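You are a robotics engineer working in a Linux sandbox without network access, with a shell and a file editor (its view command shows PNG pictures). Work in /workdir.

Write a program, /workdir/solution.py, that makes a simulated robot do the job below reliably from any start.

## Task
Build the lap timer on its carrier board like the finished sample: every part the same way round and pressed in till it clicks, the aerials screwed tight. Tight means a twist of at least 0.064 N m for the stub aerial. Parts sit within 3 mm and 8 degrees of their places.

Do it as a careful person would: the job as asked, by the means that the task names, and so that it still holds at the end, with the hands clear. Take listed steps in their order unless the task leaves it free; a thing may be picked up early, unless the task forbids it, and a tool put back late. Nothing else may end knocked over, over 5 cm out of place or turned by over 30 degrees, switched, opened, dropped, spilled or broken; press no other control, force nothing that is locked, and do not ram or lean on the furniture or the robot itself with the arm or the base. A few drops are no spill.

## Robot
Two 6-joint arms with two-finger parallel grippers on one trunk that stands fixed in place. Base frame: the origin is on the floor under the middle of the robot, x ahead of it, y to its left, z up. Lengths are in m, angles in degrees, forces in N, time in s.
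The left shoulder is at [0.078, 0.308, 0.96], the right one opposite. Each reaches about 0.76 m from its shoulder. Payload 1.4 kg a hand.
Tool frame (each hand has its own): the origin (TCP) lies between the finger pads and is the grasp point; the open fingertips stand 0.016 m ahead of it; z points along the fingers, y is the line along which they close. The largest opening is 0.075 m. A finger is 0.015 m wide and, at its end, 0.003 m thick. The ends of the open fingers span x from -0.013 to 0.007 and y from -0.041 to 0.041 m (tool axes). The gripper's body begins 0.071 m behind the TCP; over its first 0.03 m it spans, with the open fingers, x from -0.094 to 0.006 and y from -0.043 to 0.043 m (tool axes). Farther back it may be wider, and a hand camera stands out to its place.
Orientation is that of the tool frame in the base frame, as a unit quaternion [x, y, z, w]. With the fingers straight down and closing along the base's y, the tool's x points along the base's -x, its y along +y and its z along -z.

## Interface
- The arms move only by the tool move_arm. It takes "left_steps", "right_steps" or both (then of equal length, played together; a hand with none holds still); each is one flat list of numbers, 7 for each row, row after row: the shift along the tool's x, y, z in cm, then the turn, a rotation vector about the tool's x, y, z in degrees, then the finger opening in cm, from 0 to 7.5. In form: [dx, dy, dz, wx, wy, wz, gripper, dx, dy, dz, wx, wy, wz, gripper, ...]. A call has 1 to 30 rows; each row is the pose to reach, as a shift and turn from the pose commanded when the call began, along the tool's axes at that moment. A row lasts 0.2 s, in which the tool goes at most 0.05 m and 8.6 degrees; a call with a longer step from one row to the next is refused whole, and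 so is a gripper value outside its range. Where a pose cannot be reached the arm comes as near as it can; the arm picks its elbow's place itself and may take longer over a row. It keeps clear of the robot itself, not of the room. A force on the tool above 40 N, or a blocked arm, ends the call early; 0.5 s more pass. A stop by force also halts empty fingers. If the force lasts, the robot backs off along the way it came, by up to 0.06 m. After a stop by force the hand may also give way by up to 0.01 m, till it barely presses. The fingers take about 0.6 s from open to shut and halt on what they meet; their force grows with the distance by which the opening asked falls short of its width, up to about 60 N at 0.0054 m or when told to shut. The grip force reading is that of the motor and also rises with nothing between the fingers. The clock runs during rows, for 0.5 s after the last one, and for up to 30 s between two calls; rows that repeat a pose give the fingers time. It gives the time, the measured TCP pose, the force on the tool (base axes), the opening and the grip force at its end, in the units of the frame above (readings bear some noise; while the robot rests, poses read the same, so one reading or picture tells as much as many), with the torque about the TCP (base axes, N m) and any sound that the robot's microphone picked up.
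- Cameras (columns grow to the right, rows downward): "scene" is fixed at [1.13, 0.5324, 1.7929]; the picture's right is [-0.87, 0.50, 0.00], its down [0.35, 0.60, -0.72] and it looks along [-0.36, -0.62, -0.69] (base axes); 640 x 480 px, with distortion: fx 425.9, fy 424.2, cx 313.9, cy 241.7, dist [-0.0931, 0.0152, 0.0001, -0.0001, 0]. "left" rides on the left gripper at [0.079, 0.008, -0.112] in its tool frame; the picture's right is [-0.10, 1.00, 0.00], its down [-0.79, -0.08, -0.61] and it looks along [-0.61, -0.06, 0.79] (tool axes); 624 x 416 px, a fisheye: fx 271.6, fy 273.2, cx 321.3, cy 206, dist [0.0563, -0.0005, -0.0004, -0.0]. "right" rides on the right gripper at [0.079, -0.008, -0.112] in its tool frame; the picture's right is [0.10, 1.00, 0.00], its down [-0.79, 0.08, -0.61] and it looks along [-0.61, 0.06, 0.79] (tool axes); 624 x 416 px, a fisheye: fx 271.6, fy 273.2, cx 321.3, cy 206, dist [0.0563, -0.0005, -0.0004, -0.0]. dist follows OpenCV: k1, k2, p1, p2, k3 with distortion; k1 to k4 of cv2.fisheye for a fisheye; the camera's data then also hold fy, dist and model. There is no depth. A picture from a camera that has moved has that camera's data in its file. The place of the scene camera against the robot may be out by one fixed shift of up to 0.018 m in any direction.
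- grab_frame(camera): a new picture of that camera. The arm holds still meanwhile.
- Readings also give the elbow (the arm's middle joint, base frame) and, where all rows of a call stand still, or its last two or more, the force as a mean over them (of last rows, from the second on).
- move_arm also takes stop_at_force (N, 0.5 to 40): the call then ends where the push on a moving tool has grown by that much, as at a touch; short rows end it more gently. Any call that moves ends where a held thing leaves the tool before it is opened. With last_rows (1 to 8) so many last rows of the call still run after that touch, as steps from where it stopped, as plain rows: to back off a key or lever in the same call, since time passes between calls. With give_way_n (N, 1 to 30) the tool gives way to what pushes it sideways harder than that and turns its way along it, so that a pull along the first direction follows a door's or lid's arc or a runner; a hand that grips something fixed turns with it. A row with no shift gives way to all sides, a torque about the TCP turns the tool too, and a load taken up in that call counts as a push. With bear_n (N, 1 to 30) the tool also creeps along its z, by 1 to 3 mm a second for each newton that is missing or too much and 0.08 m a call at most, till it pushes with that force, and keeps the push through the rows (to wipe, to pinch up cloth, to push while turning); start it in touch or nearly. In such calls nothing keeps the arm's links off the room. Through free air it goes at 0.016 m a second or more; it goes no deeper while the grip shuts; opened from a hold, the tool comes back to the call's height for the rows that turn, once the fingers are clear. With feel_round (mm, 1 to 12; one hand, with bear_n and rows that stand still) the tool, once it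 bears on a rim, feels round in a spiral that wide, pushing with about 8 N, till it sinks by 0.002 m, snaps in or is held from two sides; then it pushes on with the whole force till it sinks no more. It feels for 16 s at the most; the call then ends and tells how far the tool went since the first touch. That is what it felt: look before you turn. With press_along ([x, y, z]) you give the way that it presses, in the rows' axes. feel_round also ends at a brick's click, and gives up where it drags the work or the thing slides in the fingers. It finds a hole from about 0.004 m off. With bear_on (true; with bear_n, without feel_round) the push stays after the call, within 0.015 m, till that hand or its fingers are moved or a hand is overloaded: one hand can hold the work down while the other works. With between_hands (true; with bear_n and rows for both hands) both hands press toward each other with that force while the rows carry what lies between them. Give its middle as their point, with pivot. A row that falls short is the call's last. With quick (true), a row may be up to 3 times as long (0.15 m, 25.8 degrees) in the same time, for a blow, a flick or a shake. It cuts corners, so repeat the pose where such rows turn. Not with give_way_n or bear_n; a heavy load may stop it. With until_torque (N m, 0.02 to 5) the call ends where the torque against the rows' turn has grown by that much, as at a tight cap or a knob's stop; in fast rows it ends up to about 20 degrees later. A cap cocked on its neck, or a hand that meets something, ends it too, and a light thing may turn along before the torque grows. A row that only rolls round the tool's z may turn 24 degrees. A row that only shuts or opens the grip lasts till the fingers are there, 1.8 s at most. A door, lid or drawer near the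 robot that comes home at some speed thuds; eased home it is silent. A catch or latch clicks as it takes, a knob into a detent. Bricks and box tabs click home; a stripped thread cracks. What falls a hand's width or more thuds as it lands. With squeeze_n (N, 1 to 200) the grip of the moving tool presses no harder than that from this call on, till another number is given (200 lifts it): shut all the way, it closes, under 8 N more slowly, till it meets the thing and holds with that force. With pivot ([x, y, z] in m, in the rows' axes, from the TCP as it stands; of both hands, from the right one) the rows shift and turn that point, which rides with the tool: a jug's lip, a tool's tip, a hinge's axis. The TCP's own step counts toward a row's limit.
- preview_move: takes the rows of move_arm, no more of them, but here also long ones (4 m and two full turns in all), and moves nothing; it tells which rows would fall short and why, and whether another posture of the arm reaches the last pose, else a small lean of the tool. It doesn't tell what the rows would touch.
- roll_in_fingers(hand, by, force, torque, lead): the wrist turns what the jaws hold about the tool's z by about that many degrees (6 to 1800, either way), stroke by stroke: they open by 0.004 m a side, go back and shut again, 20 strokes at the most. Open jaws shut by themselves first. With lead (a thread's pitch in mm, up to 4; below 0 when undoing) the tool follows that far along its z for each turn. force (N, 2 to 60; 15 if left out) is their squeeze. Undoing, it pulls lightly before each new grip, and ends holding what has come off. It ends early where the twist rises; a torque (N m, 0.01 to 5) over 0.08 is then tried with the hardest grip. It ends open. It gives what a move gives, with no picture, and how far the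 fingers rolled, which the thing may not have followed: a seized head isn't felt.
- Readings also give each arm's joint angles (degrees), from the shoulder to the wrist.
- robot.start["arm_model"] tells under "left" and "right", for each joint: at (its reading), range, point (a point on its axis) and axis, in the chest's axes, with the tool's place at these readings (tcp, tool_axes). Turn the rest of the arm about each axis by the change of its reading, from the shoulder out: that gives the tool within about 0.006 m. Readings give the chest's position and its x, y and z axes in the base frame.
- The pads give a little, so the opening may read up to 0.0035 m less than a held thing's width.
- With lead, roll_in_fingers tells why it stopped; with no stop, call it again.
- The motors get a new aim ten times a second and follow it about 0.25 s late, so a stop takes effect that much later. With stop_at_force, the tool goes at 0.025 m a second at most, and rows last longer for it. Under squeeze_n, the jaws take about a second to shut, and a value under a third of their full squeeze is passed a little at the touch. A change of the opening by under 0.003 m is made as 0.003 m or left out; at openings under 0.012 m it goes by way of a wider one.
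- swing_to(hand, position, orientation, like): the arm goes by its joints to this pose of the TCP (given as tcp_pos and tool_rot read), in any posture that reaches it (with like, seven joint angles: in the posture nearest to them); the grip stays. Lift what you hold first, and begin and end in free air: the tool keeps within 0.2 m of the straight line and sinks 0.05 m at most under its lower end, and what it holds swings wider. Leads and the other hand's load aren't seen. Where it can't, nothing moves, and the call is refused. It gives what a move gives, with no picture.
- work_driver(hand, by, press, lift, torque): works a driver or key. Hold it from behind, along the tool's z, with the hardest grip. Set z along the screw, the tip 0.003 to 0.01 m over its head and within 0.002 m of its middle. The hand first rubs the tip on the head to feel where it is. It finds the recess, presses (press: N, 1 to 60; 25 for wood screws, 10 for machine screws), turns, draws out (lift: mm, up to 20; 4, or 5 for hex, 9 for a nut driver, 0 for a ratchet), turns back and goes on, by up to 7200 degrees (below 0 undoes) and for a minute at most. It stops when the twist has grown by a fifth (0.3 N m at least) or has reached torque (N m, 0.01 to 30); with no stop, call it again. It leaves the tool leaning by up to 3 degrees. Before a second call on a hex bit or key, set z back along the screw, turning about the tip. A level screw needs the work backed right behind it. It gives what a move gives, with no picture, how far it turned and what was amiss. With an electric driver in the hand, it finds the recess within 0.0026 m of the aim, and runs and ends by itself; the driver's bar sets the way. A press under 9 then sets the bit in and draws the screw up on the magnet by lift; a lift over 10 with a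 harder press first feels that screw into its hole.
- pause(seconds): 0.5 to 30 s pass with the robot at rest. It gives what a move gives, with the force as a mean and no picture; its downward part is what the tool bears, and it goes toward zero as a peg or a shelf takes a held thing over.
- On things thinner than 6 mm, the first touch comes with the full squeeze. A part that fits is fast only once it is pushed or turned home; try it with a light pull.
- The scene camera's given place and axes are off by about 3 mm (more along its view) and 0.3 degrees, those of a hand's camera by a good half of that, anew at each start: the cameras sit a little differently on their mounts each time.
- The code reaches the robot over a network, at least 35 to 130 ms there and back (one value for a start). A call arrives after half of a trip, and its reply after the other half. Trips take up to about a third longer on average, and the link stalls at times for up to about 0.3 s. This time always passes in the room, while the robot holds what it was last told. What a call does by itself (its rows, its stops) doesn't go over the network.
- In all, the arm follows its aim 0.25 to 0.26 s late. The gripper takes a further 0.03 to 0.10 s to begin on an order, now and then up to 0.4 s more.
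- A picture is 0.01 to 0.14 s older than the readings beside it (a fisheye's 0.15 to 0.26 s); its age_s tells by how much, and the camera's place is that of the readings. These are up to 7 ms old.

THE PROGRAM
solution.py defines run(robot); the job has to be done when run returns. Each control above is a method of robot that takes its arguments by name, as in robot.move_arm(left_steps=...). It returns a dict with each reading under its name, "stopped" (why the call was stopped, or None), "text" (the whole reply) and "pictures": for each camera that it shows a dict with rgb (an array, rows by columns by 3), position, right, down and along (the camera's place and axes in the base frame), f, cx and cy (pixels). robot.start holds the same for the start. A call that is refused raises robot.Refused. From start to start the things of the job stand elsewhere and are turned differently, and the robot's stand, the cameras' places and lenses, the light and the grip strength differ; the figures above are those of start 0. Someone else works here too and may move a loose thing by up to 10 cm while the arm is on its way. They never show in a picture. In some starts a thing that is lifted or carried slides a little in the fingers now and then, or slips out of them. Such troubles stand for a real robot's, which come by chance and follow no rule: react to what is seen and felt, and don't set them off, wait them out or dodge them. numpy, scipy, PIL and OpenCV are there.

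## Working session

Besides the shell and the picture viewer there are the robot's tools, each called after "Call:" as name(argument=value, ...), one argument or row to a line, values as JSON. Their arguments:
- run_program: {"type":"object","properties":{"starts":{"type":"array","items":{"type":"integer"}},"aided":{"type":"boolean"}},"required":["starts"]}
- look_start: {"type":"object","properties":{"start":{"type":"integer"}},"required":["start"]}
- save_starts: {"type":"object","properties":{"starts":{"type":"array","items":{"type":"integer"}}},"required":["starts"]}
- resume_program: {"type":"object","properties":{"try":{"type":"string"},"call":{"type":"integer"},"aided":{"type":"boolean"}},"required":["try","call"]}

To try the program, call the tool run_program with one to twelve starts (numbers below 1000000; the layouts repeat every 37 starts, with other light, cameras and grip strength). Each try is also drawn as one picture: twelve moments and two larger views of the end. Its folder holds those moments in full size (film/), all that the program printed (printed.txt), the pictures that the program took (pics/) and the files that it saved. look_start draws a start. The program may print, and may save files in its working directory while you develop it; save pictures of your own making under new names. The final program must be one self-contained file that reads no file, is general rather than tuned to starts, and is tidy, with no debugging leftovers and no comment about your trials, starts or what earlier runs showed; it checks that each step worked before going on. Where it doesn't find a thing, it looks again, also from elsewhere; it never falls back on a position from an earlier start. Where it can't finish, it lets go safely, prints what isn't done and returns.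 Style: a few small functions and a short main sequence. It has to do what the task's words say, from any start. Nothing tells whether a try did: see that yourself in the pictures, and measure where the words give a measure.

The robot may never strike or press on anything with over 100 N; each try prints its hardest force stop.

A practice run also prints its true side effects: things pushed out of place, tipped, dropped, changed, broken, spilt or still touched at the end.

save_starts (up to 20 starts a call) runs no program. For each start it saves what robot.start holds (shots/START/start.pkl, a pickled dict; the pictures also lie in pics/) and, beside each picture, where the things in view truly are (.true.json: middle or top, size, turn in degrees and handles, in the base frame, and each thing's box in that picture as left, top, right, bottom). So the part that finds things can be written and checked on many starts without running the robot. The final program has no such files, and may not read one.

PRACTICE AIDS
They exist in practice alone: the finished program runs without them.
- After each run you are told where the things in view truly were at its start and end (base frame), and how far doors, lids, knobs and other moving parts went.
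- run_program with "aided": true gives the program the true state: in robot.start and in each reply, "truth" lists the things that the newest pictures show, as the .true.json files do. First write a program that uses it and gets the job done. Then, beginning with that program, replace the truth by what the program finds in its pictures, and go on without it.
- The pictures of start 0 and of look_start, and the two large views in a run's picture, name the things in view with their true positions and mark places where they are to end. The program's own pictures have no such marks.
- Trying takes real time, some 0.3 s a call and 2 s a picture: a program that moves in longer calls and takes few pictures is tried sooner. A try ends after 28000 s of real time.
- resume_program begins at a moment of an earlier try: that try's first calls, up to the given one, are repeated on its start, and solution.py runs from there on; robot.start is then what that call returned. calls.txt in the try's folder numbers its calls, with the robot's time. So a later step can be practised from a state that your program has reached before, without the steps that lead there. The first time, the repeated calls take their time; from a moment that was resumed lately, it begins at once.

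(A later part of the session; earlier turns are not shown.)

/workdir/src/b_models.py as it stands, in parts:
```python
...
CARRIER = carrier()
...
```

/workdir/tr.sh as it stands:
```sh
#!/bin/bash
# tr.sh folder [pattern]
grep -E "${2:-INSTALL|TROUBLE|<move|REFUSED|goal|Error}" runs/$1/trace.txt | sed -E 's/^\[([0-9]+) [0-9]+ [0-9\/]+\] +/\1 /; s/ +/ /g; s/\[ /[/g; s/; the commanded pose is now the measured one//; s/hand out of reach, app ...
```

```bash
cd /workdir && cat > sm.sh <<'E'
#!/bin/bash
# compact per-part summary
./tr.sh $1 "INSTALL|TROUBLE|<move|REFUSED|goal|CARRIER|taken| AT|pressed|Error" 200 | python -c "
import sys,re
for l in sys.stdin:
    l=l.strip();n,r=l.split(' ',1)
    if r.startswith('INSTALL'): print('\n'+l.split('[')[0],end='')
    elif r.startswith('AT'): v=re.findall(r'-?\d+\.\d*',r);print(' (%s %s %s|%s)'%(v[0],v[1],v[2],v[5]) if '$2'!='a' else ' ('+' '.join(v[:6])+')',end='')
    elif r.startswith('pressed'): print(' P'+re.findall(r'-?\d+\.\d*',r)[-1]+('!' if 'snap' in r else ''),end='')
    elif r.startswith('taken'): v=re.findall(r'-?\d+\.\d*',r);print(' w%s s(%s %s %s)'%(v[0],v[1],v[3],v[5]),end='')
    elif r.startswith('goal'): print(' '+re.sub(r'goal |\[.*\] |slack ','',r),end='')
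    else: print(' <<'+l[:110]+'>>',end='')
print()"
E
chmod +x sm.sh; for s in 0 7; do echo == $s; ./sm.sh 023_start$s; done
```

```text
== 0

40 INSTALL power module  w18.9 s(1.8 0.8 2.2) stage p13 y31 l2 56 w18.9 s(1.2 -1.4 1.8) SEAT p13 y1 l-0 12 (-2.7 -1. 13.7|0.5) (0.2 -1.1 7.9|-0.2) (-0.2 -0.3 7.7|0.) <<72 <move_arm> {'heard': 'snap'}>> P23.! (0.3 -0.6 1.|0.2)
76 INSTALL display  w38.9 s(2.8 -1.5 -2.3) SEAT p22 y-1 l1 21 (-1.5 -2.9 12.7|-0.1) (-0.3 2.4 6.1|-0.5) (-1.5 0.3 8.|-0.) (2. -0. 4.8|-0.2) (-0.2 1.3 8.6|-0.1) P22.8 (-3.3 -0.7 9.3|-0.1) (2.8 -0.2 8.|0.1) (-2. -1. 5.7|-0.3) (-0.5 -0.7 7.6|-0.5) P25.7 (2. -1. 4.7|0.4) P24.2 (-1.6 0.1 4.7|0.2) P24.3 (-0.7 1.9 6.|-0.1) (-2.2 0.4 8.2|-0.5) (0.3 -0.6 6.9|0.2) (1.8 1.1 6.6|-0.6) P25.3 (0.5 -0. 8.9|0.1) (-0.5 -1.8 7.6|0.1) (-2.5 -1.2 8.4|-0.3) (2.4 -2. 6.2|-0.2) P25. (3.3 0.3 5.8|-0.1) (1.2 -0.4 10.8|-0.3) (2.3 0.3 7.5|-0.) P24.6 (-2. 0.5 7.5|0.3) P23.1 <<148 TROUBLE the display did not click in>>
152 INSTALL processor  w46.6 s(0.4 -0.7 2.7) stage p7 y-60 l-0 30 w47.0 s(-1.1 3.4 0.1) <<177 TROUBLE there is no place for the processor as it is held>>
181 INSTALL logger  w20.7 s(1.8 -1.2 0.) SEAT p25 y-0 l1 21 (1.1 0.5 13.8|-1.2) (1.5 -0.9 6.6|0.2) (-0.4 -1.2 3.7|0.1) P24.4 (-1.1 -0.5 2.3|-0.1) P24.8 (1.7 0.8 7.1|-0.1) (0.5 -0.5 4.4|-0.1) P24.1 (-1.4 -0.1 3.8|-0.1) P25. (0.7 0.5 7.2|-0.2) (-0.8 -0.8 3.9|0.1) P23.8 (0.2 -1.5 2.9|-0.2) P25.1 (1.2 -0.5 5.2|-0.3) (1.8 0.2 6.|-0.1) P23.7 (-1.8 0.6 5.7|0.3) (-2.9 -2.4 2.5|-0.7) P24.3 <<236 TROUBLE the logger did not click in>>
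== 7

40 INSTALL power module  w18.8 s(0.4 -0.4 1.5) stage p29 y-1 l1 60 w22.8 s(0.3 1.2 6.1) stage p44 y-1 l0 42 w18.9 s(1.1 -0.1 0.7) SEAT p29 y1 l-0 9 (-2.4 -0.1 12.3|-0.4) (1.4 0.8 9.2|0.1) (-0.4 -0.8 7.3|0.2) (2.9 -0.5 7.9|0.3) (-0.6 1.5 8.7|-0.8) <<90 <move_arm> {'stopped': 'stopped in row 13 (right hand): the arm was blocked', 'heard': 'snap'}>> P-1.7! (-0.5 0.5 1.7|-0.7)
95 INSTALL display  w25.0 s(1.1 -0.9 0.1) stage p-0 y90 l0 30 w38.8 s(1.6 -1. 1.8) SEAT p38 y-1 l2 15 (-2.3 -1.1 13.1|-0.2) (-0.7 -0.8 6.3|-0.4) (3.2 -0.1 5.3|0.2) (-0.8 0.5 4.9|0.2) (1.5 -0.1 8.|0.1) <<131 <move_arm> {'stopped': 'stopped in row 13 (right hand): the arm was blocked'}>> P1.6 (1.6 -0.5 6.4|-0.6) (-2.3 1.1 6.7|0.3) (-0.4 0.4 6.7|-0.3) <<140 <move_arm> {'stopped': 'stopped in row 14 (right hand): the arm was blocked'}>> P0.2 (3.7 -1.1 5.6|0.1) (1. -0.1 5.3|0.) <<147 <move_arm> {'stopped': 'stopped in row 13 (right hand): the arm was blocked'}>> P0.3 (-3. -0.4 6.4|0.1) (-1.6 -0. 7.|-0.2) <<154 <move_arm> {'stopped': 'stopped in row 14 (right hand): the arm was blocked (hand on something outside)'}>> P-0.5 (2.5 0.5 6.8|-0.) (-0.9 0.9 5.1|0.1) (-0.8 1.7 7.1|0.1) (-1. 0. 4.9|0.) <<165 <move_arm> {'stopped': 'stopped in row 13 (right hand): the arm was blocked'}>> P-0.1 (1.1 -2.1 7.4|-0.) (-1.3 -0.2 6.3|-0.3) (-0.8 -1.6 4.9|0.3) (1.7 -0.6 7.5|-0.1) <<176 <move_arm> {'stopped': 'stopped in row 13 (right hand): the arm was blocked'}>> P-0.2 (3.1 0.8 6.4|0.3) (3.1 -1.1 7.6|-0.) (1.1 0.5 6.8|-0.4) (3.2 -0.3 5.5|-0.2) <<187 <move_arm> {'stopped': 'stopped in row 14 (right hand): the arm was blocked'}>> P-0.1 (-2.1 0.8 5.9|0.4) (-2.7 -0.4 8.2|0.3) (-1.8 -0.7 4.6|-0.1) <<196 <move_arm> {'stopped': 'stopped in row 14 (right hand): the arm was blocked (hand on something outside)'}>> P-1.2 <<198 TROUBLE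 the display did not click in>>
202 INSTALL processor  w20.8 s(0.2 0.5 -0.2) SEAT p45 y1 l-0 18 (-0.7 -1.6 12.8|-0.4) (0.1 0.8 8.2|1.) (0.7 -0.7 8.1|-0.6) (2.4 1.8 10.|0.6) (-2.1 -0.4 8.4|-0.6) <<223 <move_arm> {'stopped': 'stopped in row 13 (right hand): the arm was blocked'}>> P-0.2 (0.6 0.5 8.5|0.5) (0.7 -0.1 8.9|-0.4) (0.4 0.1 8.7|0.3) <<232 <move_arm> {'stopped': 'stopped in row 13 (right hand): the arm was blocked', 'heard': 'snap'}>> P1.6! (1. -0. 0.8|0.1)
237 INSTALL logger  w20.9 s(0.3 -0.8 -1.6) SEAT p27 y1 l-0 13 (1.8 2.8 17.8|0.6) (-1.6 -2.6 6.9|-0.3) (-0.7 -0.4 6.9|0.5) (0.9 -0.7 6.5|-0.2) (0.1 -1.5 6.7|0.1) <<259 <move_arm> {'stopped': 'stopped in row 13 (left hand): the arm was blocked'}>> P-0.2 (-1.1 -1.9 6.9|-0.1) (0.5 -0.7 6.6|-0.2) (-1.2 -0.8 7.1|0.5) (0.7 -0.5 6.6|-0.3) <<270 <move_arm> {'stopped': 'stopped in row 12 (left hand): the arm was blocked'}>> P-0.3 (0.7 0.2 6.9|-0.3) <<275 <move_arm> {'stopped': 'stopped in row 13 (left hand): the arm was blocked'}>> P0.1 (-4.6 0.1 2.6|0.3) <<280 <move_arm> {'stopped': 'stopped in row 13 (left hand): the arm was blocked'}>> P1. (2.3 -0.4 7.6|0.3) (0.3 0.6 6.9|-0.2) <<287 <move_arm> {'stopped': 'stopped in row 12 (left hand): the arm was blocked'}>> P0.2 (-1.4 -0.9 7.|0.) (2.3 -0.9 7.8|0.5) (-4.1 0.1 2.3|-0.4) <<296 <move_arm> {'stopped': 'stopped in row 13 (left hand): the arm was blocked'}>> P0.6 (2.5 -1.4 6.5|-0.) (1. -0.4 6.8|-0.1) (2.5 -0.9 7.1|0.2) (2.3 -1.5 6.6|-0.1) <<307 <move_arm> {'stopped': 'stopped in row 13 (left hand): the arm was blocked', 'heard': 'snap'}>> P0.3! (2.7 -0.5 0.2|0.2)
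```

```bash
cd /workdir && ./tr.sh 023_start0 "lower| AT|locate|pressed" 210 | awk '$1>83 && $1<124' | sed -E 's/moved \[[^]]*\] //; s/ m0\.[0-9]+$//' | cut -c1-150
```

```text
85 locate v31 m0.81 reg None
87 lower 12 0 [0.3 1.5 1.8] lag [1.9 -3. 2.3 -3. 2.4 2.1] F [-1.9 -1.6 0.7]
88 locate v32 m0.54 reg [0.1 -1. -0.2 -0.1 -0.3 -0.3]
88 AT [-1.5 -2.9 12.7 0.3 -1.6 -0.1] F [-1.9 -1.6 0.7] slip [1.7 0.1 -0.5 -0.4 -0.6 0.9]
89 lower 13 1 [-0.7 -2.6 -0.9] lag [0.2 -3.2 2.3 -0.8 -0.3 -0.3] F [-0.7 -0.4 0. ]
90 locate v33 m0.58 reg [0.4 -1.1 -0.5 -0.1 -0.3 -0.2]
90 AT [-0.3 2.4 6.1 0.4 2.1 -0.5] F [-0.7 -0.4 0. ] slip [1.7 0. -0.4 -0.1 -3.3 0.6]
91 lower 13 1 [0.6 -0.3 -0.7] lag [-0.3 -1.5 -1.2 1.9 -1. -0.7] F [-10.9 -6.1 0.8]
92 locate v34 m0.52 reg [0.2 -0.8 1.3 -0. -0.5 -0.2]
92 AT [-1.5 0.3 8. -0.2 -0.7 -0. ] F [-10.9 -6.1 0.8] slip [1.3 -0.1 0.3 -0.3 -2.9 0.8]
93 lower 13 1 [-0.6 -0.7 -2.1] lag [-0.6 -1.7 -1.1 2.9 -1.6 -1.4] F [-1. -0.8 1.3]
94 locate v35 m0.57 reg [-0.1 -0.9 -0.5 -0.1 -0.3 -0.2]
94 AT [2. -0. 4.8 0.2 -0.4 -0.2] F [-1. -0.8 1.3] slip [2.3 -0. -1.4 -0.3 -2.5 0.8]
95 lower 13 1 [-0.4 -1.4 -2.5] lag [-0.8 -3.7 3. 0.5 -0.3 -0.8] F [0.3 -0.1 1.1]
96 locate v36 m0.54 reg [-0.1 -1. -0.6 -0.1 -0.3 -0.2]
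96 AT [-0.2 1.3 8.6 0.4 -0.6 -0.1] F [0.3 -0.1 1.1] slip [2. -0.2 -0.9 -0.1 -1.8 0.5]
97 pressed '' [-11.7 -5.7 -18. ] F [-2.1 -0.5 22.8]
99 lower 13 1 [1. -0.2 -2.7] lag [-1. -1.5 -1.3 3.3 -0.1 -1.4] F [-0.7 -0.1 0.4]
100 locate v37 m0.58 reg [0.1 -1. -0.4 -0.1 -0.3 -0.2]
100 AT [-3.3 -0.7 9.3 0. 1.9 -0.1] F [-0.7 -0.1 0.4] slip [0.8 0.3 0.7 -0.3 -3.7 0.7]
101 lower 13 1 [-0.6 0.2 -3. ] lag [-0.7 -1.3 -1.9 4.5 0.4 -1.1] F [0.1 -0.3 0.2]
102 locate v38 m0.48 reg [0. -0.8 -0.3 -0.1 -0.3 -0.2]
102 AT [2.8 -0.2 8. 0. -3.2 0.1] F [0.1 -0.3 0.2] slip [1.9 0.2 -0.7 -0.4 -0.6 0.9]
103 lower 13 1 [1.3 0.2 0. ] lag [-1. -1.8 -0.7 1.7 -0.1 -2.1] F [-0.6 -0.7 1.1]
104 locate v39 m0.59 reg [0.3 -1.5 0. 0. -0.3 -0.3]
104 AT [-2. -1. 5.7 0.2 2.6 -0.3] F [-0.6 -0.7 1.1] slip [1.9 0.1 -0.7 -0.2 -3.1 0.8]
105 lower 13 1 [-0.3 -0.1 -1.1] lag [-0.9 -1.5 -1.3 2.6 -0.1 -2.9] F [-6.6 -4.7 1.1]
106 locate v40 m0.53 reg [0.4 -1.7 0.4 -0.1 -0.3 -0.3]
106 AT [-0.5 -0.7 7.6 0.2 -0.4 -0.5] F [-6.6 -4.7 1.1] slip [1.3 0.3 0.1 -0.2 -2.8 0.6]
107 pressed '' [-6.3 -2.5 -10. ] F [0.1 -1. 25.7]
109 lower 13 1 [-0.1 1.5 -0.9] lag [-0.3 -0.6 -3.1 3.6 0.1 -0.6] F [0.2 -0.4 0.3]
110 locate v41 m0.58 reg [0. -1.2 -0.5 -0.1 -0.3 -0.2]
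110 AT [2. -1. 4.7 -0.2 -0.1 0.4] F [0.2 -0.4 0.3] slip [2.3 0.2 -1.3 -0.2 -2.7 0.7]
111 pressed '' [-6.5 -2.1 -9.1] F [-1.4 -1.4 24.2]
113 lower 13 1 [0.4 -0.2 1.3] lag [-0.4 -1.2 -1.7 2.1 0.7 0. ] F [1.7 1.1 1.1]
114 locate v42 m0.48 reg [-0. -1. -0.6 -0.1 -0.2 -0.2]
114 AT [-1.6 0.1 4.7 0. -1.3 0.2] F [1.7 1.1 1.1] slip [2. 0. -0.9 -0.1 -1.1 0.8]
115 pressed '' [-10.4 -4.5 -14.5] F [-2.7 -2.3 24.3]
117 lower 13 1 [0.5 -1.2 -0.8] lag [-1.2 -4.3 4.7 -3.4 0.3 -0.2] F [-1.5 -1.7 0.6]
118 locate v43 m0.61 reg [0.2 -1. -0.7 -0.1 -0.2 -0.2]
118 AT [-0.7 1.9 6. -0.3 1.7 -0.1] F [-1.5 -1.7 0.6] slip [2.4 -0.1 -1.3 -0.3 -2.6 0.7]
119 lower 13 1 [-0.4 0. -1.5] lag [-1.2 -3.2 2.3 -0.8 -0.3 -0.9] F [0.6 0.4 1.3]
120 locate v44 m0.55 reg [0.2 -1.2 -0.5 -0.1 -0.3 -0.2]
120 AT [-2.2 0.4 8.2 0.3 1.4 -0.5] F [0.6 0.4 1.3] slip [1.1 -0.1 0.3 -0.3 -4.2 0.4]
121 lower 13 1 [0.5 0.8 -1.3] lag [-1.2 -1. -2.2 2.3 -1.3 -1.9] F [-0.7 0.1 0. ]
122 locate v45 m0.49 reg [-0. -1. -0.6 -0.1 -0.3 -0.2]
122 AT [0.3 -0.6 6.9 -0.3 -2.1 0.2] F [-0.7 0.1 0. ] slip [1.5 0.3 0. -0.3 -2.4 1. ]
123 lower 13 1 [-0.7 -0. -1.4] lag [-0.9 -1.8 -0.7 1.6 -1. -2.4] F [-3.6 -1.9 -0.2]
```

```bash
cd /workdir && ls && wc -l src/*.py dev/*.py && cat src/a_geometry.py src/b_models.py
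```

```text
__pycache__
ba.py
bmodel.py
boards.json
build.py
cams.pkl
common_dev.py
core.py
dev
dl.py
dv.py
ed.py
ev.py
fake.py
fits.pkl
lib.py
mont.py
old
pics
pl.py
pm0.py
runs
sh.py
shots
sm.sh
solution.py
src
start0
survey.pkl
t1.py
t2.py
t3.py
t4.py
t5.py
tr.sh
trace.txt
v
vis.py
  119 src/a_geometry.py
  140 src/b_models.py
  291 src/c_vision.py
  238 src/d_detect.py
  304 src/e_arm.py
  154 src/f_plan.py
   84 src/g_bench.py
  155 src/h_job.py
   79 dev/hooks.py
   10 dev/survey.py
   47 dev/x1.py
 1621 total
"""Builds the lap timer on its carrier board.

Lengths are in mm and angles in degrees. Poses are 4 x 4 matrices in the carrier's frame:
x away from the robot, y to its left, z up from the top of the carrier's circuit board.
"""
from contextlib import suppress
from dataclasses import dataclass
from functools import cached_property

import cv2
import numpy as np
from scipy.ndimage import map_coordinates, maximum_filter1d
from scipy.optimize import least_squares
from scipy.spatial import ConvexHull
from scipy.spatial.transform import Rotation

cv2.setNumThreads(1)
inv, norm, F32 = np.linalg.inv, np.linalg.norm, np.float32


class Trouble(Exception):
    """A step did not work."""


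# ---------------------------------------------------------------- poses and convex solids

def at(x=0.0, y=0.0, z=0.0):
    """A shift. Arrays give a stack of poses."""
    shift = np.stack(np.broadcast_arrays(x, y, z), -1)
    pose = np.tile(np.eye(4), shift.shape[:-1] + (1, 1))
    pose[..., :3, 3] = shift
    return pose


def turn(axis, angle):
    """A turn about 'x', 'y' or 'z'. Arrays give a stack of poses."""
    a, b = {'x': (1, 2), 'y': (2, 0), 'z': (0, 1)}[axis]
    angle = np.radians(angle)
    pose = np.tile(np.eye(4), np.shape(angle) + (1, 1))
    pose[..., a, a] = pose[..., b, b] = np.cos(angle)
    pose[..., b, a] = np.sin(angle)
    pose[..., a, b] = -np.sin(angle)
    return pose


def frame(axes, origin):
    pose = at(*origin)
    pose[:3, :3] = axes
    return pose


def step(change):
    """The pose of a shift and a rotation vector."""
    return frame(Rotation.from_rotvec(change[3:], degrees=True).as_matrix(), change[:3])


def gap(a, b):
    """The shift and rotation vector that lead from pose a to pose b, in the axes of a."""
    d = inv(a) @ b
    return np.concatenate([d[..., :3, 3], Rotation.from_matrix(d[..., :3, :3]).as_rotvec(degrees=True)], -1)


def spread(*deviations, pose=np.eye(4)):
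    """The inverse covariance of a body's steps, from the deviations along the axes of a pose on the body."""
    flow = gap(pose, np.array([step(d) for d in np.eye(6) * 1e-3]) @ pose).T * 1e3 / np.c_[list(deviations)]
    return flow.T @ flow


def put(pose, points):
    return np.asarray(points) @ pose[:3, :3].T + pose[:3, 3]


def origin(pose):
    return pose[..., :3, 3]


@dataclass(eq=False)
class Solid:
    """The points p with normals @ p <= offsets; each face has a colour."""
    normals: np.ndarray
    offsets: np.ndarray
    corners: np.ndarray
    colours: np.ndarray


def moved(pose, solids):
    turned = [s.normals @ pose[:3, :3].T for s in solids]
    return [Solid(n, s.offsets + n @ origin(pose), put(pose, s.corners), s.colours) for s, n in zip(solids, turned)]


def prism(outline, low, high, side, top=None, bottom=None):
    edges = np.roll(outline, -1, 0) - outline
    out = edges[:, ::-1] * [1, -1] / norm(edges, axis=1, keepdims=True)
    normals = np.r_[[[0, 0, 1], [0, 0, -1]], np.pad(out, ((0, 0), (0, 1)))]
    offsets = np.r_[high, -low, (out * outline).sum(1)]
    if np.abs(edges).max() > 30:  # long edges bulge in a fisheye picture
        outline = np.concatenate([outline + edges * share for share in np.arange(0, 1, .1)])
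    corners = np.concatenate([np.c_[outline, np.full(len(outline), z)] for z in (low, high)])
    return Solid(normals, offsets, corners, np.array([top or side, bottom or side] + [side] * len(out), F32))


def box(x, y, length, width, *rest, **colours):
    return prism(np.array([[1, 1], [-1, 1], [-1, -1], [1, -1]]) * [length / 2, width / 2] + [x, y], *rest, **colours)


def rod(x, y, diameter, *rest, sides=16, **colours):
    angles = (np.arange(sides) + .5) * 2 * np.pi / sides
    return prism(np.c_[np.cos(angles), np.sin(angles)] * diameter / 2 + [x, y], *rest, **colours)


def hull(points, colour):
    planes = np.unique(ConvexHull(points).equations.round(5), axis=0)
    return Solid(planes[:, :3], -planes[:, 3], np.array(points), np.array([colour] * len(planes), F32))


def corners(solids):
    return np.concatenate([s.corners for s in solids])


# ---------------------------------------------------------------- the carrier, the bench, the parts, the hand

BLACK, DARK, GREY, SILVER, WHITE = (28, 28, 30), (38, 36, 38), (120, 120, 120), (180, 180, 182), (195, 195, 196)
RED, GREEN, GOLD, BOARD = (190, 48, 42), (70, 180, 86), (165, 130, 52), (42, 92, 60)
ORANGE, YELLOW, BRICK, MAROON = (204, 106, 55), (182, 150, 38), (135, 38, 30), (95, 16, 14)
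PURPLE, NAVY, BLUE, STEEL = (88, 52, 135), (28, 52, 115), (66, 132, 175), (138, 136, 142)
WOOD, PINK, PLANK = (183, 155, 106), (197, 140, 158), (173, 149, 116)
CARRIER_HEIGHT = 771.6
BENCH = -11.6
ROWS = (-81, -27, 27, 81)


def socket(x, y, length, width, low=0.0):
    walls = [box(x + s * (length - 1.5) / 2, y, 1.5, width, low, low + 6.8, GREY, WHITE) for s in (1, -1)]
    walls += [box(x, y + s * (width - 1.5) / 2, length - 3, 1.5, low, low + 6.8, GREY, WHITE) for s in (1, -1)]
    for wall in walls:
        wall.colours[wall.normals[:, :2] @ (wall.corners.mean(0)[:2] - [x, y]) < -.5] = 74
    return walls + [box(x, y, length - 1.5, width - 1.5, low, low + .3, (45, 45, 45))]


def legend(x, y, length, width, colour=(115, 150, 132)):
    return [box(x, y, length, width, 0, .05, colour)]


def bay(x, y, length, width, spacing, far, near):
    """The two sockets of a module and the print round them."""
    solids = socket(x + spacing, y, 8.05, far + 3.6) + socket(x - spacing, y, 8.05, near + 3.6)
    for s in (1, -1):
        solids += legend(x + s * (length + 3) / 2, y, .6, width + 3, WHITE)
        solids += legend(x, y + s * (width + 3) / 2, length + 3, .6, WHITE)
    return solids + legend(x, y, 4.5, min(width - 3, 29))


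def carrier():
    solids = [box(0, 0, 140.6, 219.6, -2, 0, BOARD), box(0, 0, 146.3, 225.6, BENCH, -2, (68, 70, 84))]
    for y in ROWS:
        solids += bay(30, y, 28, 24, 10, 18, 11)
        solids += [rod(58, y, 11, 0, 5.9, GOLD, sides=6), rod(58, y, 5.5, 0, 10.8, GOLD, sides=10)]
    solids += bay(-32, 4, 48, 22, 19, 16, 10) + bay(-10, -44, 26, 40, 9, 26, 14) + bay(-10, -93, 24, 20, 8, 15, 9)
    solids += socket(58, 54, 12.6, 14.6) + socket(58, -54, 13.6, 13.6)
    for y, colour in ((-32, RED), (-61, GREEN)):
        solids += [box(-50, y, 11.8, 11.8, 0, 4.8, colour), rod(-50, y, 3.9, 0, 8.5, DARK, sides=8)]
    solids += [box(-50, -93, 12.8, 12.8, 0, 6.7, (100, 98, 108)), rod(-50, -93, 6, 0, 16, GREY, sides=10)]
    for x in (-14, -50):
        solids += [box(x, 68, 19, 72, 0, 1.8, DARK), box(x, 33.6, 19, 3.2, 0, 13.8, DARK, RED),
                   box(x, 102.4, 19, 3.2, 0, 13.8, DARK),
                   box(x, 53.2, 2.3, 9.6, 0, 1.9, RED), box(x, 53.2, 9.6, 2.3, 0, 1.9, RED)]
        solids += [box(x + a, 68 + b, 2.7, 7.6, 0, 10.8, DARK) for a in (10.9, -10.9) for b in (23.7, -23.7)]
    solids += [rod(x, y, 6, 0, 1.5, GREY, sides=8) for x in (66, -66) for y in (105.5, -105.5)]
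    for words in ((45, 54, 4, 15), (45, -54, 3.5, 19), (-62, -32, 5, 18), (-62, -61, 4.5, 19), (-64, -91, 5, 19),
                  (-66, 67, 4.5, 52)):
        solids += legend(*words)
    return solids


def module(length, width, spacing, far, near, colour, strip):
    """A module's two headers, its board and its white strip, which marks the +x end."""
    x, along, across = strip
    return [box(spacing, 0, 4.5, far, 0, 6.4, BLACK), box(-spacing, 0, 4.5, near, 0, 6.4, BLACK),
            box(0, 0, length, width, 6.4, 8, colour), box(x, 0, along, across, 6.4, 8.2, WHITE)]


@dataclass(eq=False)
class Kind:
    """A sort of part. Its origin is the middle of its underside; a cell's is its minus end."""
    name: str
    solids: list
    seats: list       # its poses on the finished board
    size: tuple
    symmetry: int     # how many turns about z look and fit alike
    holds: tuple      # heights at which it may be gripped
    floor: float      # how low the fingertips may reach on it when it goes in
    rim: float        # how far over its seat it rests when it misses
    round: bool = True


LOGGER_SOCKETS = socket(8, 0, 8.05, 17.7, 8.1) + socket(-8, 0, 8.05, 11.7, 8.1)
FINS = [box(-3, y * 3.53, 17.2, 1.15, 8, 16, MAROON, BRICK) for y in range(-2, 3)]
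RECEIVER = Kind('video receiver', module(28, 24, 10, 18, 11, BLACK, (11.66, 3.3, 20))
                + [box(-2.05, 0, 21.3, 22.1, 8, 15, SILVER), box(4.4, 0, 5, 17, 8, 15.1, ORANGE)],
                [at(30, y) for y in ROWS], (28, 24, 15), 1, (7.2,), .8, 6.8, False)
PROCESSOR = Kind('processor', module(48, 22, 19, 16, 10, BOARD, (19, 4.15, 16.4)) + LOGGER_SOCKETS
                 + [box(-20.1, 0, 6.8, 8.3, 8, 10.8, STEEL), box(.4, 0, 8.7, 8.7, 8, 9, BLACK)],
                 [at(-32, 4)], (48, 22, 14.9), 1, (7.2,), .8, 6.8, False)
LOGGER = Kind('logger', module(24, 22, 8, 15, 9, PURPLE, (9.3, 3.3, 18.7))
              + [box(-2.16, 0, 16.5, 20.8, 8, 13, STEEL), box(-2, 0, 11, 13.1, 8, 13.1, PURPLE)],
              [at(-32, 4, 8.1)], (24, 22, 13), 1, (7.2,), .8, 6.8, False)
DISPLAY = Kind('display', module(26, 40, 9, 26, 14, NAVY, (10.6, 3.1, 28.5)) + [box(-2.3, 0, 20, 38.9, 8, 14, BLACK)],
               [at(-10, -44)], (26, 40, 14), 1, (7.2,), .8, 6.8, False)
POWER = Kind('power module', module(24, 20, 8, 15, 9, BRICK, (9.1, 3.3, 16.6)) + FINS + [box(-3, 0, 17.2, 14, 8, 10, MAROON)],
             [at(-10, -93)], (24, 20, 16), 1, (7.2,), .8, 6.8, False)
BUZZER = Kind('buzzer', [box(0, 0, 10, 10, 0, 6.8, BLACK), rod(0, 0, 16, 6.8, 17, DARK), rod(0, 0, 3.3, 7, 17.1, GREY)],
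              [at(58, -54)], (16, 16, 17), 4, (13.7,), 7.5, 6.8)
FUSE = Kind('fuse', [box(0, 0, 9, 11, 0, 6.8, DARK), box(0, 0, 12, 14, 6.8, 20, YELLOW)],
            [at(58, 54)], (12, 14, 20), 2, (14.5,), 7.5, 6.8, False)
CELL = Kind('cell', [rod(0, 0, 18, 0, 53.9, BLUE), rod(0, 0, 18.1, 53.9, 64.2, RED), rod(0, 0, 7, 60, 65.5, SILVER)],
            [at(x, 100.5, 10.8) @ turn('x', 90) for x in (-14, -50)], (18, 18, 65), 24, (32.5,), -1, 12)
AERIAL = Kind('stub aerial', [rod(0, 0, 11.4, 0, 8.15, GOLD), rod(0, 0, 5.5, -.1, 5, BLACK),
                              rod(0, 0, 13, 8.15, 47.6, DARK), rod(0, 0, 7.5, 40, 50, DARK)],
              [at(58, y, 5.9) for y in ROWS], (13, 13, 50), 24, (26, 37), 10, 4.9)
STOP_CAP, START_CAP = (Kind(name, [rod(0, 0, 15, 0, 11, colour), rod(0, 0, 4.4, -.1, 5, BLACK)],
                            [at(-50, y, 4.8)], (15, 15, 11), 24, (7,), -1, 3.7)
                       for name, colour, y in (('red key cap', RED, -32), ('green key cap', GREEN, -61)))
KNOB = Kind('menu knob', [rod(0, 0, 20, 0, 16, SILVER, (210, 210, 208)), rod(0, 0, 6.5, -.1, 5, BLACK)],
            [at(-50, -93, 8)], (20, 20, 16), 24, (9,), -1, 8)
KINDS = (FUSE, BUZZER, AERIAL, RECEIVER, POWER, DISPLAY, PROCESSOR, LOGGER, CELL, KNOB, START_CAP, STOP_CAP)


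def kit_tray():
    solids = [box(-38, 234, 203, 168, 0, 10, PLANK)] + [rod(42, y, 5, 0, 16, SILVER) for y in (168, 212, 256, 300)]
    for x in (-16, -68):
        solids += [box(x, 234, 18.5, 64, 0, 12, PLANK)]
        solids += [box(x + a, 234 + b, 2.6, 8, 0, 21, PLANK) for a in (10.7, -10.7) for b in (24, -24)]
    return moved(at(z=BENCH), solids)


CARRIER = carrier()
TABLE = box(20.5, -176, 400, 1050, -30, BENCH, (90, 60, 45), WOOD)
MAT = box(-77.5, -290, 128, 280, BENCH, BENCH + 6, PINK)
TRAY = kit_tray()
SAMPLE = moved(at(97.4, -300.2, -1.5), CARRIER + [s for k in KINDS for seat in k.seats for s in moved(seat, k.solids)])
SIGN = [rod(168, -143, 72, BENCH, 2, DARK), box(170, -143, 30, 110, BENCH, 130, DARK)]
SCALE, DRONE = box(180, 250, 172, 152, BENCH, 8, DARK), box(200, -520, 190, 170, BENCH, 90, DARK)
FIXTURES = SAMPLE + SIGN + [SCALE, DRONE]

# Cross-sections of a finger from tip to root: tool z, front x, back x, thickness.
FINGER = np.array([(16, 5, -6, 3), (-13, 6.6, -30.7, 7), (-38, 7, -55, 17), (-48, 7, -95, 23), (-71, 7, -95, 24)])


def finger_rings(opening, side):
    return np.array([[(x, side * (opening / 2 + y), z) for x, y in ((front, .4), (front, t), (back, t), (back, .5))]
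                     for z, front, back, t in FINGER])


def hand_solids(opening):
    rings = [finger_rings(opening, side) for side in (1, -1)]
    pieces = [hull(np.r_[r[i], r[i + 1]], DARK) for i in range(len(FINGER) - 1) for r in rings]
    return pieces + [box(-44, 0, 100, 86, -101, -69, DARK)]
```

```bash
cd /workdir && cat src/c_vision.py
```

```text
# ---------------------------------------------------------------- drawing solids and fitting them to pictures

SIDE_LIGHT = (.72, .66, .6)


def blur(image, sigma):
    return cv2.GaussianBlur(image, (0, 0), sigma)


def grow(image, pixels):
    return cv2.dilate(image, cv2.getStructuringElement(cv2.MORPH_ELLIPSE, (2 * pixels + 1,) * 2))


def tones(rgb):
    """Brightness and two colour differences, all logarithmic."""
    return np.log(np.asarray(rgb, F32) + 15) @ np.array([[.33, .9, .45], [.34, -.9, .45], [.33, 0, -.9]], F32)


def mean4(samples):
    return (samples[:, :, 0] + samples[:, :, 1] + samples[:, :, 2] + samples[:, :, 3]) * F32(.25)


class Lens:
    """A hand's fisheye, with four sample rays through each pixel."""

    def __init__(self, picture):
        self.focal = np.array([picture['f'], picture['fy']])
        self.centre = np.array([picture['cx'], picture['cy']])
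        self.dist = picture['dist']
        self.size = np.array(picture['rgb'].shape[1::-1])
        pixels = np.stack(np.meshgrid(*map(np.arange, self.size)), -1)
        samples = pixels[:, :, None] + np.array([[-1, -3], [3, -1], [1, 3], [-3, 1]]) / 8
        self.rays = np.ascontiguousarray(np.moveaxis(self.ray(samples), -1, 0), F32)
        self.lit = norm((pixels - self.centre) / self.focal, axis=-1) < 1.15

    def bend(self, angle):
        return angle * np.polyval([*self.dist[3::-1], 1], angle ** 2)

    def pixel(self, points):
        off = np.hypot(points[..., 0], points[..., 1]) + 1e-9
        return points[..., :2] * (self.bend(np.arctan2(off, points[..., 2])) / off)[..., None] * self.focal + self.centre

    def ray(self, pixels):
        flat = (pixels - self.centre) / self.focal
        off = norm(flat, axis=-1, keepdims=True) + 1e-12
        angles = np.linspace(0, 1.6, 3000)
        angle = np.interp(off, self.bend(angles), angles)
        return np.concatenate([flat / off * np.sin(angle), np.cos(angle)], -1)

    def window(self, points, pad):
        pixels = self.pixel(points)
        low = np.clip(pixels.min(0) - pad, 0, self.size - 8).astype(int)
        high = np.clip(pixels.max(0) + pad, low + 8, self.size).astype(int)
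        return np.s_[low[1]:high[1], low[0]:high[0]]


class Drawing:
    """Bodies, each (solids, pose in the camera's frame), as a lens sees them within a window."""

    def __init__(self, lens, bodies, window):
        self.rays = lens.rays[(slice(None), *window)]
        self.face = np.zeros(self.rays.shape[1:], np.int32)
        self.nearness = np.zeros(self.rays.shape[1:], F32)
        faces, count = [np.array([[-1, *WOOD, 0, 0, 0]])], 1
        for body, (solids, pose) in enumerate(bodies):
            eye = origin(inv(pose))
            pixels = lens.pixel(put(pose, corners(solids))) - [window[1].start, window[0].start]
            firsts = np.cumsum([0] + [len(s.corners) for s in solids[:-1]])
            lows = np.maximum(np.minimum.reduceat(pixels, firsts) - 1, 0).astype(int)
            highs = np.minimum(np.maximum.reduceat(pixels, firsts) + 2.5, self.face.shape[1::-1]).astype(int)
            for solid, (left, top), (right, bottom) in zip(solids, lows, highs):
                if right > left and bottom > top:
                    self.cast(solid.normals @ pose[:3, :3].T, solid.offsets - solid.normals @ eye,
                              np.s_[top:bottom, left:right], count)
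                count += len(solid.offsets)
            colours = np.concatenate([s.colours for s in solids])
            faces.append(np.c_[np.full(len(colours), body), colours, np.concatenate([s.normals for s in solids])])
        faces = np.concatenate(faces)
        self.body, self.colours, self.normals = faces[:, 0], faces[:, 1:4].astype(F32), faces[:, 4:]

    def cast(self, normals, distances, part, first):
        front = np.flatnonzero(distances < 0)
        if len(front):
            cuts = (normals / distances[:, None]).astype(F32) @ self.rays[(slice(None), *part)].reshape(3, -1)
            entry, nearness = cuts[front].min(0), self.nearness[part]
            hit = (entry > cuts[distances >= 0].max(0)) & (entry > nearness.ravel())
            nearness[hit.reshape(nearness.shape)] = entry[hit]
            self.face[part][hit.reshape(nearness.shape)] = first + front[cuts[front][:, hit].argmin(0)]

    def paint(self, image, usable, sigma, palette):
        """The drawing in the colours that suit the picture: one for each sort of face, shaded on large ones."""
        sorts = np.unique(np.c_[self.body, self.colours, np.round(self.normals * 1.4)], axis=0, return_inverse=True)[1]
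        sort = sorts.ravel()[self.face]
        if palette is None:
            palette = np.zeros((sorts.max() + 1, 3), F32)
            palette[sorts.ravel()] = self.colours
            inside, outside = usable & (sort.min(2) > 0), usable & (sort.max(2) == 0)
            if inside.any():
                palette *= np.clip(image[inside].mean(0) / mean4(palette[sort])[inside].mean(0), .6, 1.8).mean()
            if outside.any():
                palette[0] = np.median(image[outside], 0)
        seen = sort[usable].ravel()
        counts = np.bincount(seen, minlength=len(palette))
        covers = [blur(mean4((sort == k).astype(F32)), sigma) for k in sorted({0, *np.flatnonzero(counts > 12000)})]

        def painted():
            drawn = blur(mean4(palette[sort]), sigma)
            rest = image - drawn
            for cover in covers:
                pure = cover ** 4 * usable
                drawn += (cover / (blur(pure, 5 * sigma) + .01))[..., None] * blur(rest * pure[..., None], 5 * sigma)
            return drawn

        rest = np.clip(image - painted(), -50, 50)[usable]
        sums = np.stack([np.bincount(seen, np.repeat(rest[:, c], 4), len(palette)) for c in range(3)], 1)
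        palette = palette + (sums / (counts[:, None] + 20)).astype(F32)
        return painted(), palette


@dataclass
class View:
    """A hand camera's picture with the camera's pose, the jaws' opening and the joints' readings."""
    rgb: np.ndarray
    lens: Lens
    camera: np.ndarray
    mount: np.ndarray
    opening: float
    joints: np.ndarray
    information: np.ndarray = None  # what the carrier tells of the camera's pose, where it shows

    def __post_init__(self):
        self.hand = hand_solids(self.opening)
        self.clear = self.beside(self.hand)
        self.beyond_tips = self.beside(self.hand[4:])

    def beside(self, solids):
        """The pixels that these pieces of the hand leave free."""
        hidden = np.zeros(self.rgb.shape[:2], np.uint8)
        for solid in solids:
            outline = self.lens.pixel(put(inv(self.mount), solid.corners)).round().astype(np.int32)
            cv2.fillConvexPoly(hidden, cv2.convexHull(outline), 1)
        hidden[int(self.lens.pixel(put(inv(self.mount), [6, 0, -66]))[1]):] = 1
        return (grow(hidden, 3) == 0) & self.lens.lit

    @property
    def tool(self):
        return self.camera @ inv(self.mount)

    def pixel(self, points):
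        return self.lens.pixel(put(inv(self.camera), points))

    def shows(self, solids):
        columns, rows = self.pixel(corners(solids)).T
        return map_coordinates(np.uint8(self.clear), [rows, columns], order=0).mean() > .85


def edge_equations(view, bodies, sigma, palette, usable):
    """Normal equations for the step of the first body that brings its drawn edges onto the picture's."""
    solids, pose = bodies[0]
    window = view.lens.window(put(pose, corners(solids)), 8)
    drawing, usable = Drawing(view.lens, bodies, window), usable[window]
    image = blur(view.rgb[window].astype(F32), np.sqrt(sigma ** 2 - .45))
    drawn, palette = drawing.paint(image, usable, sigma, palette)
    body = drawing.body[drawing.face]
    own, other = (cv2.dilate(np.where(mine, drawing.nearness, 0).max(2), None, iterations=int(sigma + more))
                  for mine, more in ((body == 0, .6), (body > 0, 1.2)))
    slope = np.stack([cv2.Sobel(drawn, -1, a, 1 - a, scale=1 / 8) for a in (1, 0)], -1)
    edge = usable & (own > other * .985) & ((slope ** 2).sum((2, 3)) > 9)
    if edge.sum() < 20:
        return np.zeros((6, 6)), np.zeros(6), palette, 0.0
    points = put(inv(pose), drawing.rays[:, edge].mean(2).T / own[edge][:, None])
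    pixels = view.lens.pixel(put(pose, points))
    flow = np.stack([view.lens.pixel(put(pose @ step(d), points)) - pixels for d in np.eye(6) * 1e-3], -1) * 1e3
    rest = image - drawn
    trust = 1 / (1 + blur((rest ** 2).sum(2), 1.5)[edge] / 500)
    weight = trust / (60 * sigma)
    rows = (slope[edge] @ flow * weight[:, None, None]).reshape(-1, 6)
    return rows.T @ rows, -rows.T @ (rest[edge] * weight[:, None]).ravel(), palette, float((trust ** 2).mean())


def align(view, solids, pose, guess, prior, others=(), sigmas=(2, 2, 1.3, 1.3, .9, .9, .9)):
    """Refines a body's pose. The prior is the guess's inverse covariance, in the body's axes.

    Gives the pose, the information that the picture adds and how well the edges agree (0 to 1).
    """
    eye, palette = inv(view.camera), None
    others = [(view.hand[:4], inv(view.mount))] + [(s, eye @ p) for s, p in others]
    for sigma in sigmas:
        matrix, pull, palette, agreement = edge_equations(view, [(solids, eye @ pose), *others], sigma, palette,
                                                          view.beyond_tips)
        pose = pose @ step(np.linalg.solve(matrix + prior, pull + prior @ gap(pose, guess)))
    return pose, matrix, agreement


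def match_patches(view, solids, reach, size):
    """Corrects the camera's pose roughly by seeking patches of the drawn solids. Gives how many agree."""
    lens, pose = view.lens, inv(view.camera)
    window = lens.window(put(pose, corners(solids)), 4)
    drawing = Drawing(lens, [(solids, pose)], window)
    drawn = blur(mean4(drawing.colours[drawing.face]), 1.2)
    image = cv2.copyMakeBorder(blur(view.rgb.astype(F32), 1), *[reach] * 4, cv2.BORDER_REPLICATE)
    drawn, image = drawn - blur(drawn, 5), (image - blur(image, 5))[window[0].start:, window[1].start:]
    points, pixels = [], []
    for y in range(0, drawn.shape[0] - size + 1, size // 2):
        for x in range(0, drawn.shape[1] - size + 1, size // 2):
            patch, middle = np.s_[y:y + size, x:x + size], (y + size // 2, x + size // 2)
            if drawing.face[middle].min() and view.clear[window][patch].mean() > .85 and drawn[patch].std() > 8:
                field_of_search = image[y:y + size + 2 * reach, x:x + size + 2 * reach]
                _, best, _, place = cv2.minMaxLoc(cv2.matchTemplate(field_of_search, drawn[patch], cv2.TM_CCOEFF_NORMED))
                pixel = np.array([window[1].start + middle[1], window[0].start + middle[0]])
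                if best > .45:
                    points.append(put(view.camera, lens.ray(pixel) / drawing.nearness[middle].mean()))
                    pixels.append(pixel + place - reach)
    if len(points) < 5:
        return 0

    def misses(change):
        return lens.pixel(put(pose @ step(change), points)) - pixels

    change = np.zeros(6)
    for scale in (reach / 4, 1.5):
        change = least_squares(lambda c: np.r_[misses(c).ravel(), c * np.repeat([.07, .3], 3)], change,
                               loss='cauchy', f_scale=scale).x
    view.camera = inv(pose @ step(change))
    return int((norm(misses(change), axis=1) < 2.5).sum())


def register(view, solids, others=(), reaches=(16,), doubt=3.0):
    """Fixes the camera's pose by the carrier in its picture. Gives the fit's information, or None."""
    before = view.camera
    agreeing = min(match_patches(view, solids, reach, 24 + reach // 3) for reach in reaches)
    start, view.camera = before @ inv(view.camera), before
    if agreeing < 10:
        return None
    prior = spread(*[doubt] * 3, *[doubt / 4] * 3, pose=before)
    pose, information, _ = align(view, solids, start, np.eye(4), prior, others, (1.5, 1.1, .9, .9))
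    view.camera = inv(pose) @ before
    return information


def likeness(view, solids, pose, scenery, reach=0):
    """How well the drawn body correlates with the picture where it fits best, and the pose that puts it there."""
    eye = inv(view.camera)
    window = view.lens.window(put(eye @ pose, corners(solids)), 4)
    bodies = [(solids, eye @ pose), (view.hand[:4], inv(view.mount))] + [(s, eye @ p) for s, p in scenery]
    drawing = Drawing(view.lens, bodies, window)
    upward = np.where(drawing.body == 0, drawing.normals @ pose[2, :3], drawing.normals[:, 2]).clip(0, 1)[:, None]
    drawn = tones(blur(mean4((drawing.colours * (SIDE_LIGHT + upward * np.subtract(1, SIDE_LIGHT)))[drawing.face]), 1))
    own = grow(np.uint8((drawing.body[drawing.face] == 0).any(2)), 3).astype(F32) * view.clear[window]
    wider = tuple(slice(part.start, part.stop + 2 * reach) for part in window)
    seen, usable = (cv2.copyMakeBorder(image, *[reach] * 4, cv2.BORDER_CONSTANT)[wider]
                    for image in (tones(blur(view.rgb.astype(F32), .6)), view.clear.astype(F32)))

    def total(image, template):
        return cv2.matchTemplate(usable * image, own * template, cv2.TM_CCORR).astype(float)

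    count, products, powers = total(1, 1) + 1e-3, 0, np.zeros((2, 1, 1))
    for a, b in zip(np.moveaxis(seen - seen.mean((0, 1)), -1, 0), np.moveaxis(drawn - drawn.mean((0, 1)), -1, 0)):
        sums = total(a, 1), total(1, b)
        products = products + total(a, b) - sums[0] * sums[1] / count
        powers = powers + np.array([total(a * a, 1), total(1, b * b)]) - np.square(sums) / count
    scores = products / np.sqrt(np.abs(powers.prod(0)) + 1) * np.minimum(count / (.7 * own.sum() + 1), 1)
    row, column = np.unravel_index(scores.argmax(), scores.shape)
    middle = put(eye @ pose, corners(solids).mean(0))
    shift = view.lens.ray(view.lens.pixel(middle) + [column - reach, row - reach]) * norm(middle) - middle
    return scores.max(), at(*view.camera[:3, :3] @ shift) @ pose


def finger_offset(view, mount):
    """Where the TCP is in the camera's frame, from the edges of the open fingers."""
    grey, eye = blur(view.rgb.astype(F32).mean(2), .7), inv(mount)
    z, across, rows = np.arange(14, -37, -2.), np.arange(-9, 9.01, .1), []
    front, back, thick = (np.interp(-z, -FINGER[:, 0], column) for column in FINGER.T[1:])
    for side in (1, -1):
        outer = np.c_[front, side * (view.opening / 2 + thick), z]
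        inner = np.c_[back, np.full(len(z), side * (view.opening / 2 + .5)), z][:11]
        for edge, way in ((put(eye, outer), side), (put(eye, inner), -side)):
            pixels = view.lens.pixel(edge)
            normal = np.gradient(pixels, axis=0)[:, ::-1] * [1, -1]
            normal *= np.sign(normal[:, :1]) * way / norm(normal, axis=1, keepdims=True)
            lines = pixels[:, None] + normal[:, None] * across[:, None]
            shade = map_coordinates(grey, [lines[..., 1], lines[..., 0]])
            rise = (shade[:, 10:] - shade[:, :-10]) / (shade[:, :-10] + 20)
            rise *= np.minimum.accumulate(shade, 1)[:, :-10] < 70
            flow = [((view.lens.pixel(edge + d) - pixels) * normal).sum(1) * 10 for d in np.eye(3) * .1]
            rows.append(np.stack([across[5:-5][rise.argmax(1)], *flow], 1) * np.clip(rise.max(1) / .4, 0, 1)[:, None])
    rows = np.concatenate(rows)
    fit = least_squares(lambda x: np.r_[rows[:, 1:] @ x - rows[:, 0], x * .15], np.zeros(3), loss='cauchy', f_scale=.4)
    return origin(eye) + fit.x
```

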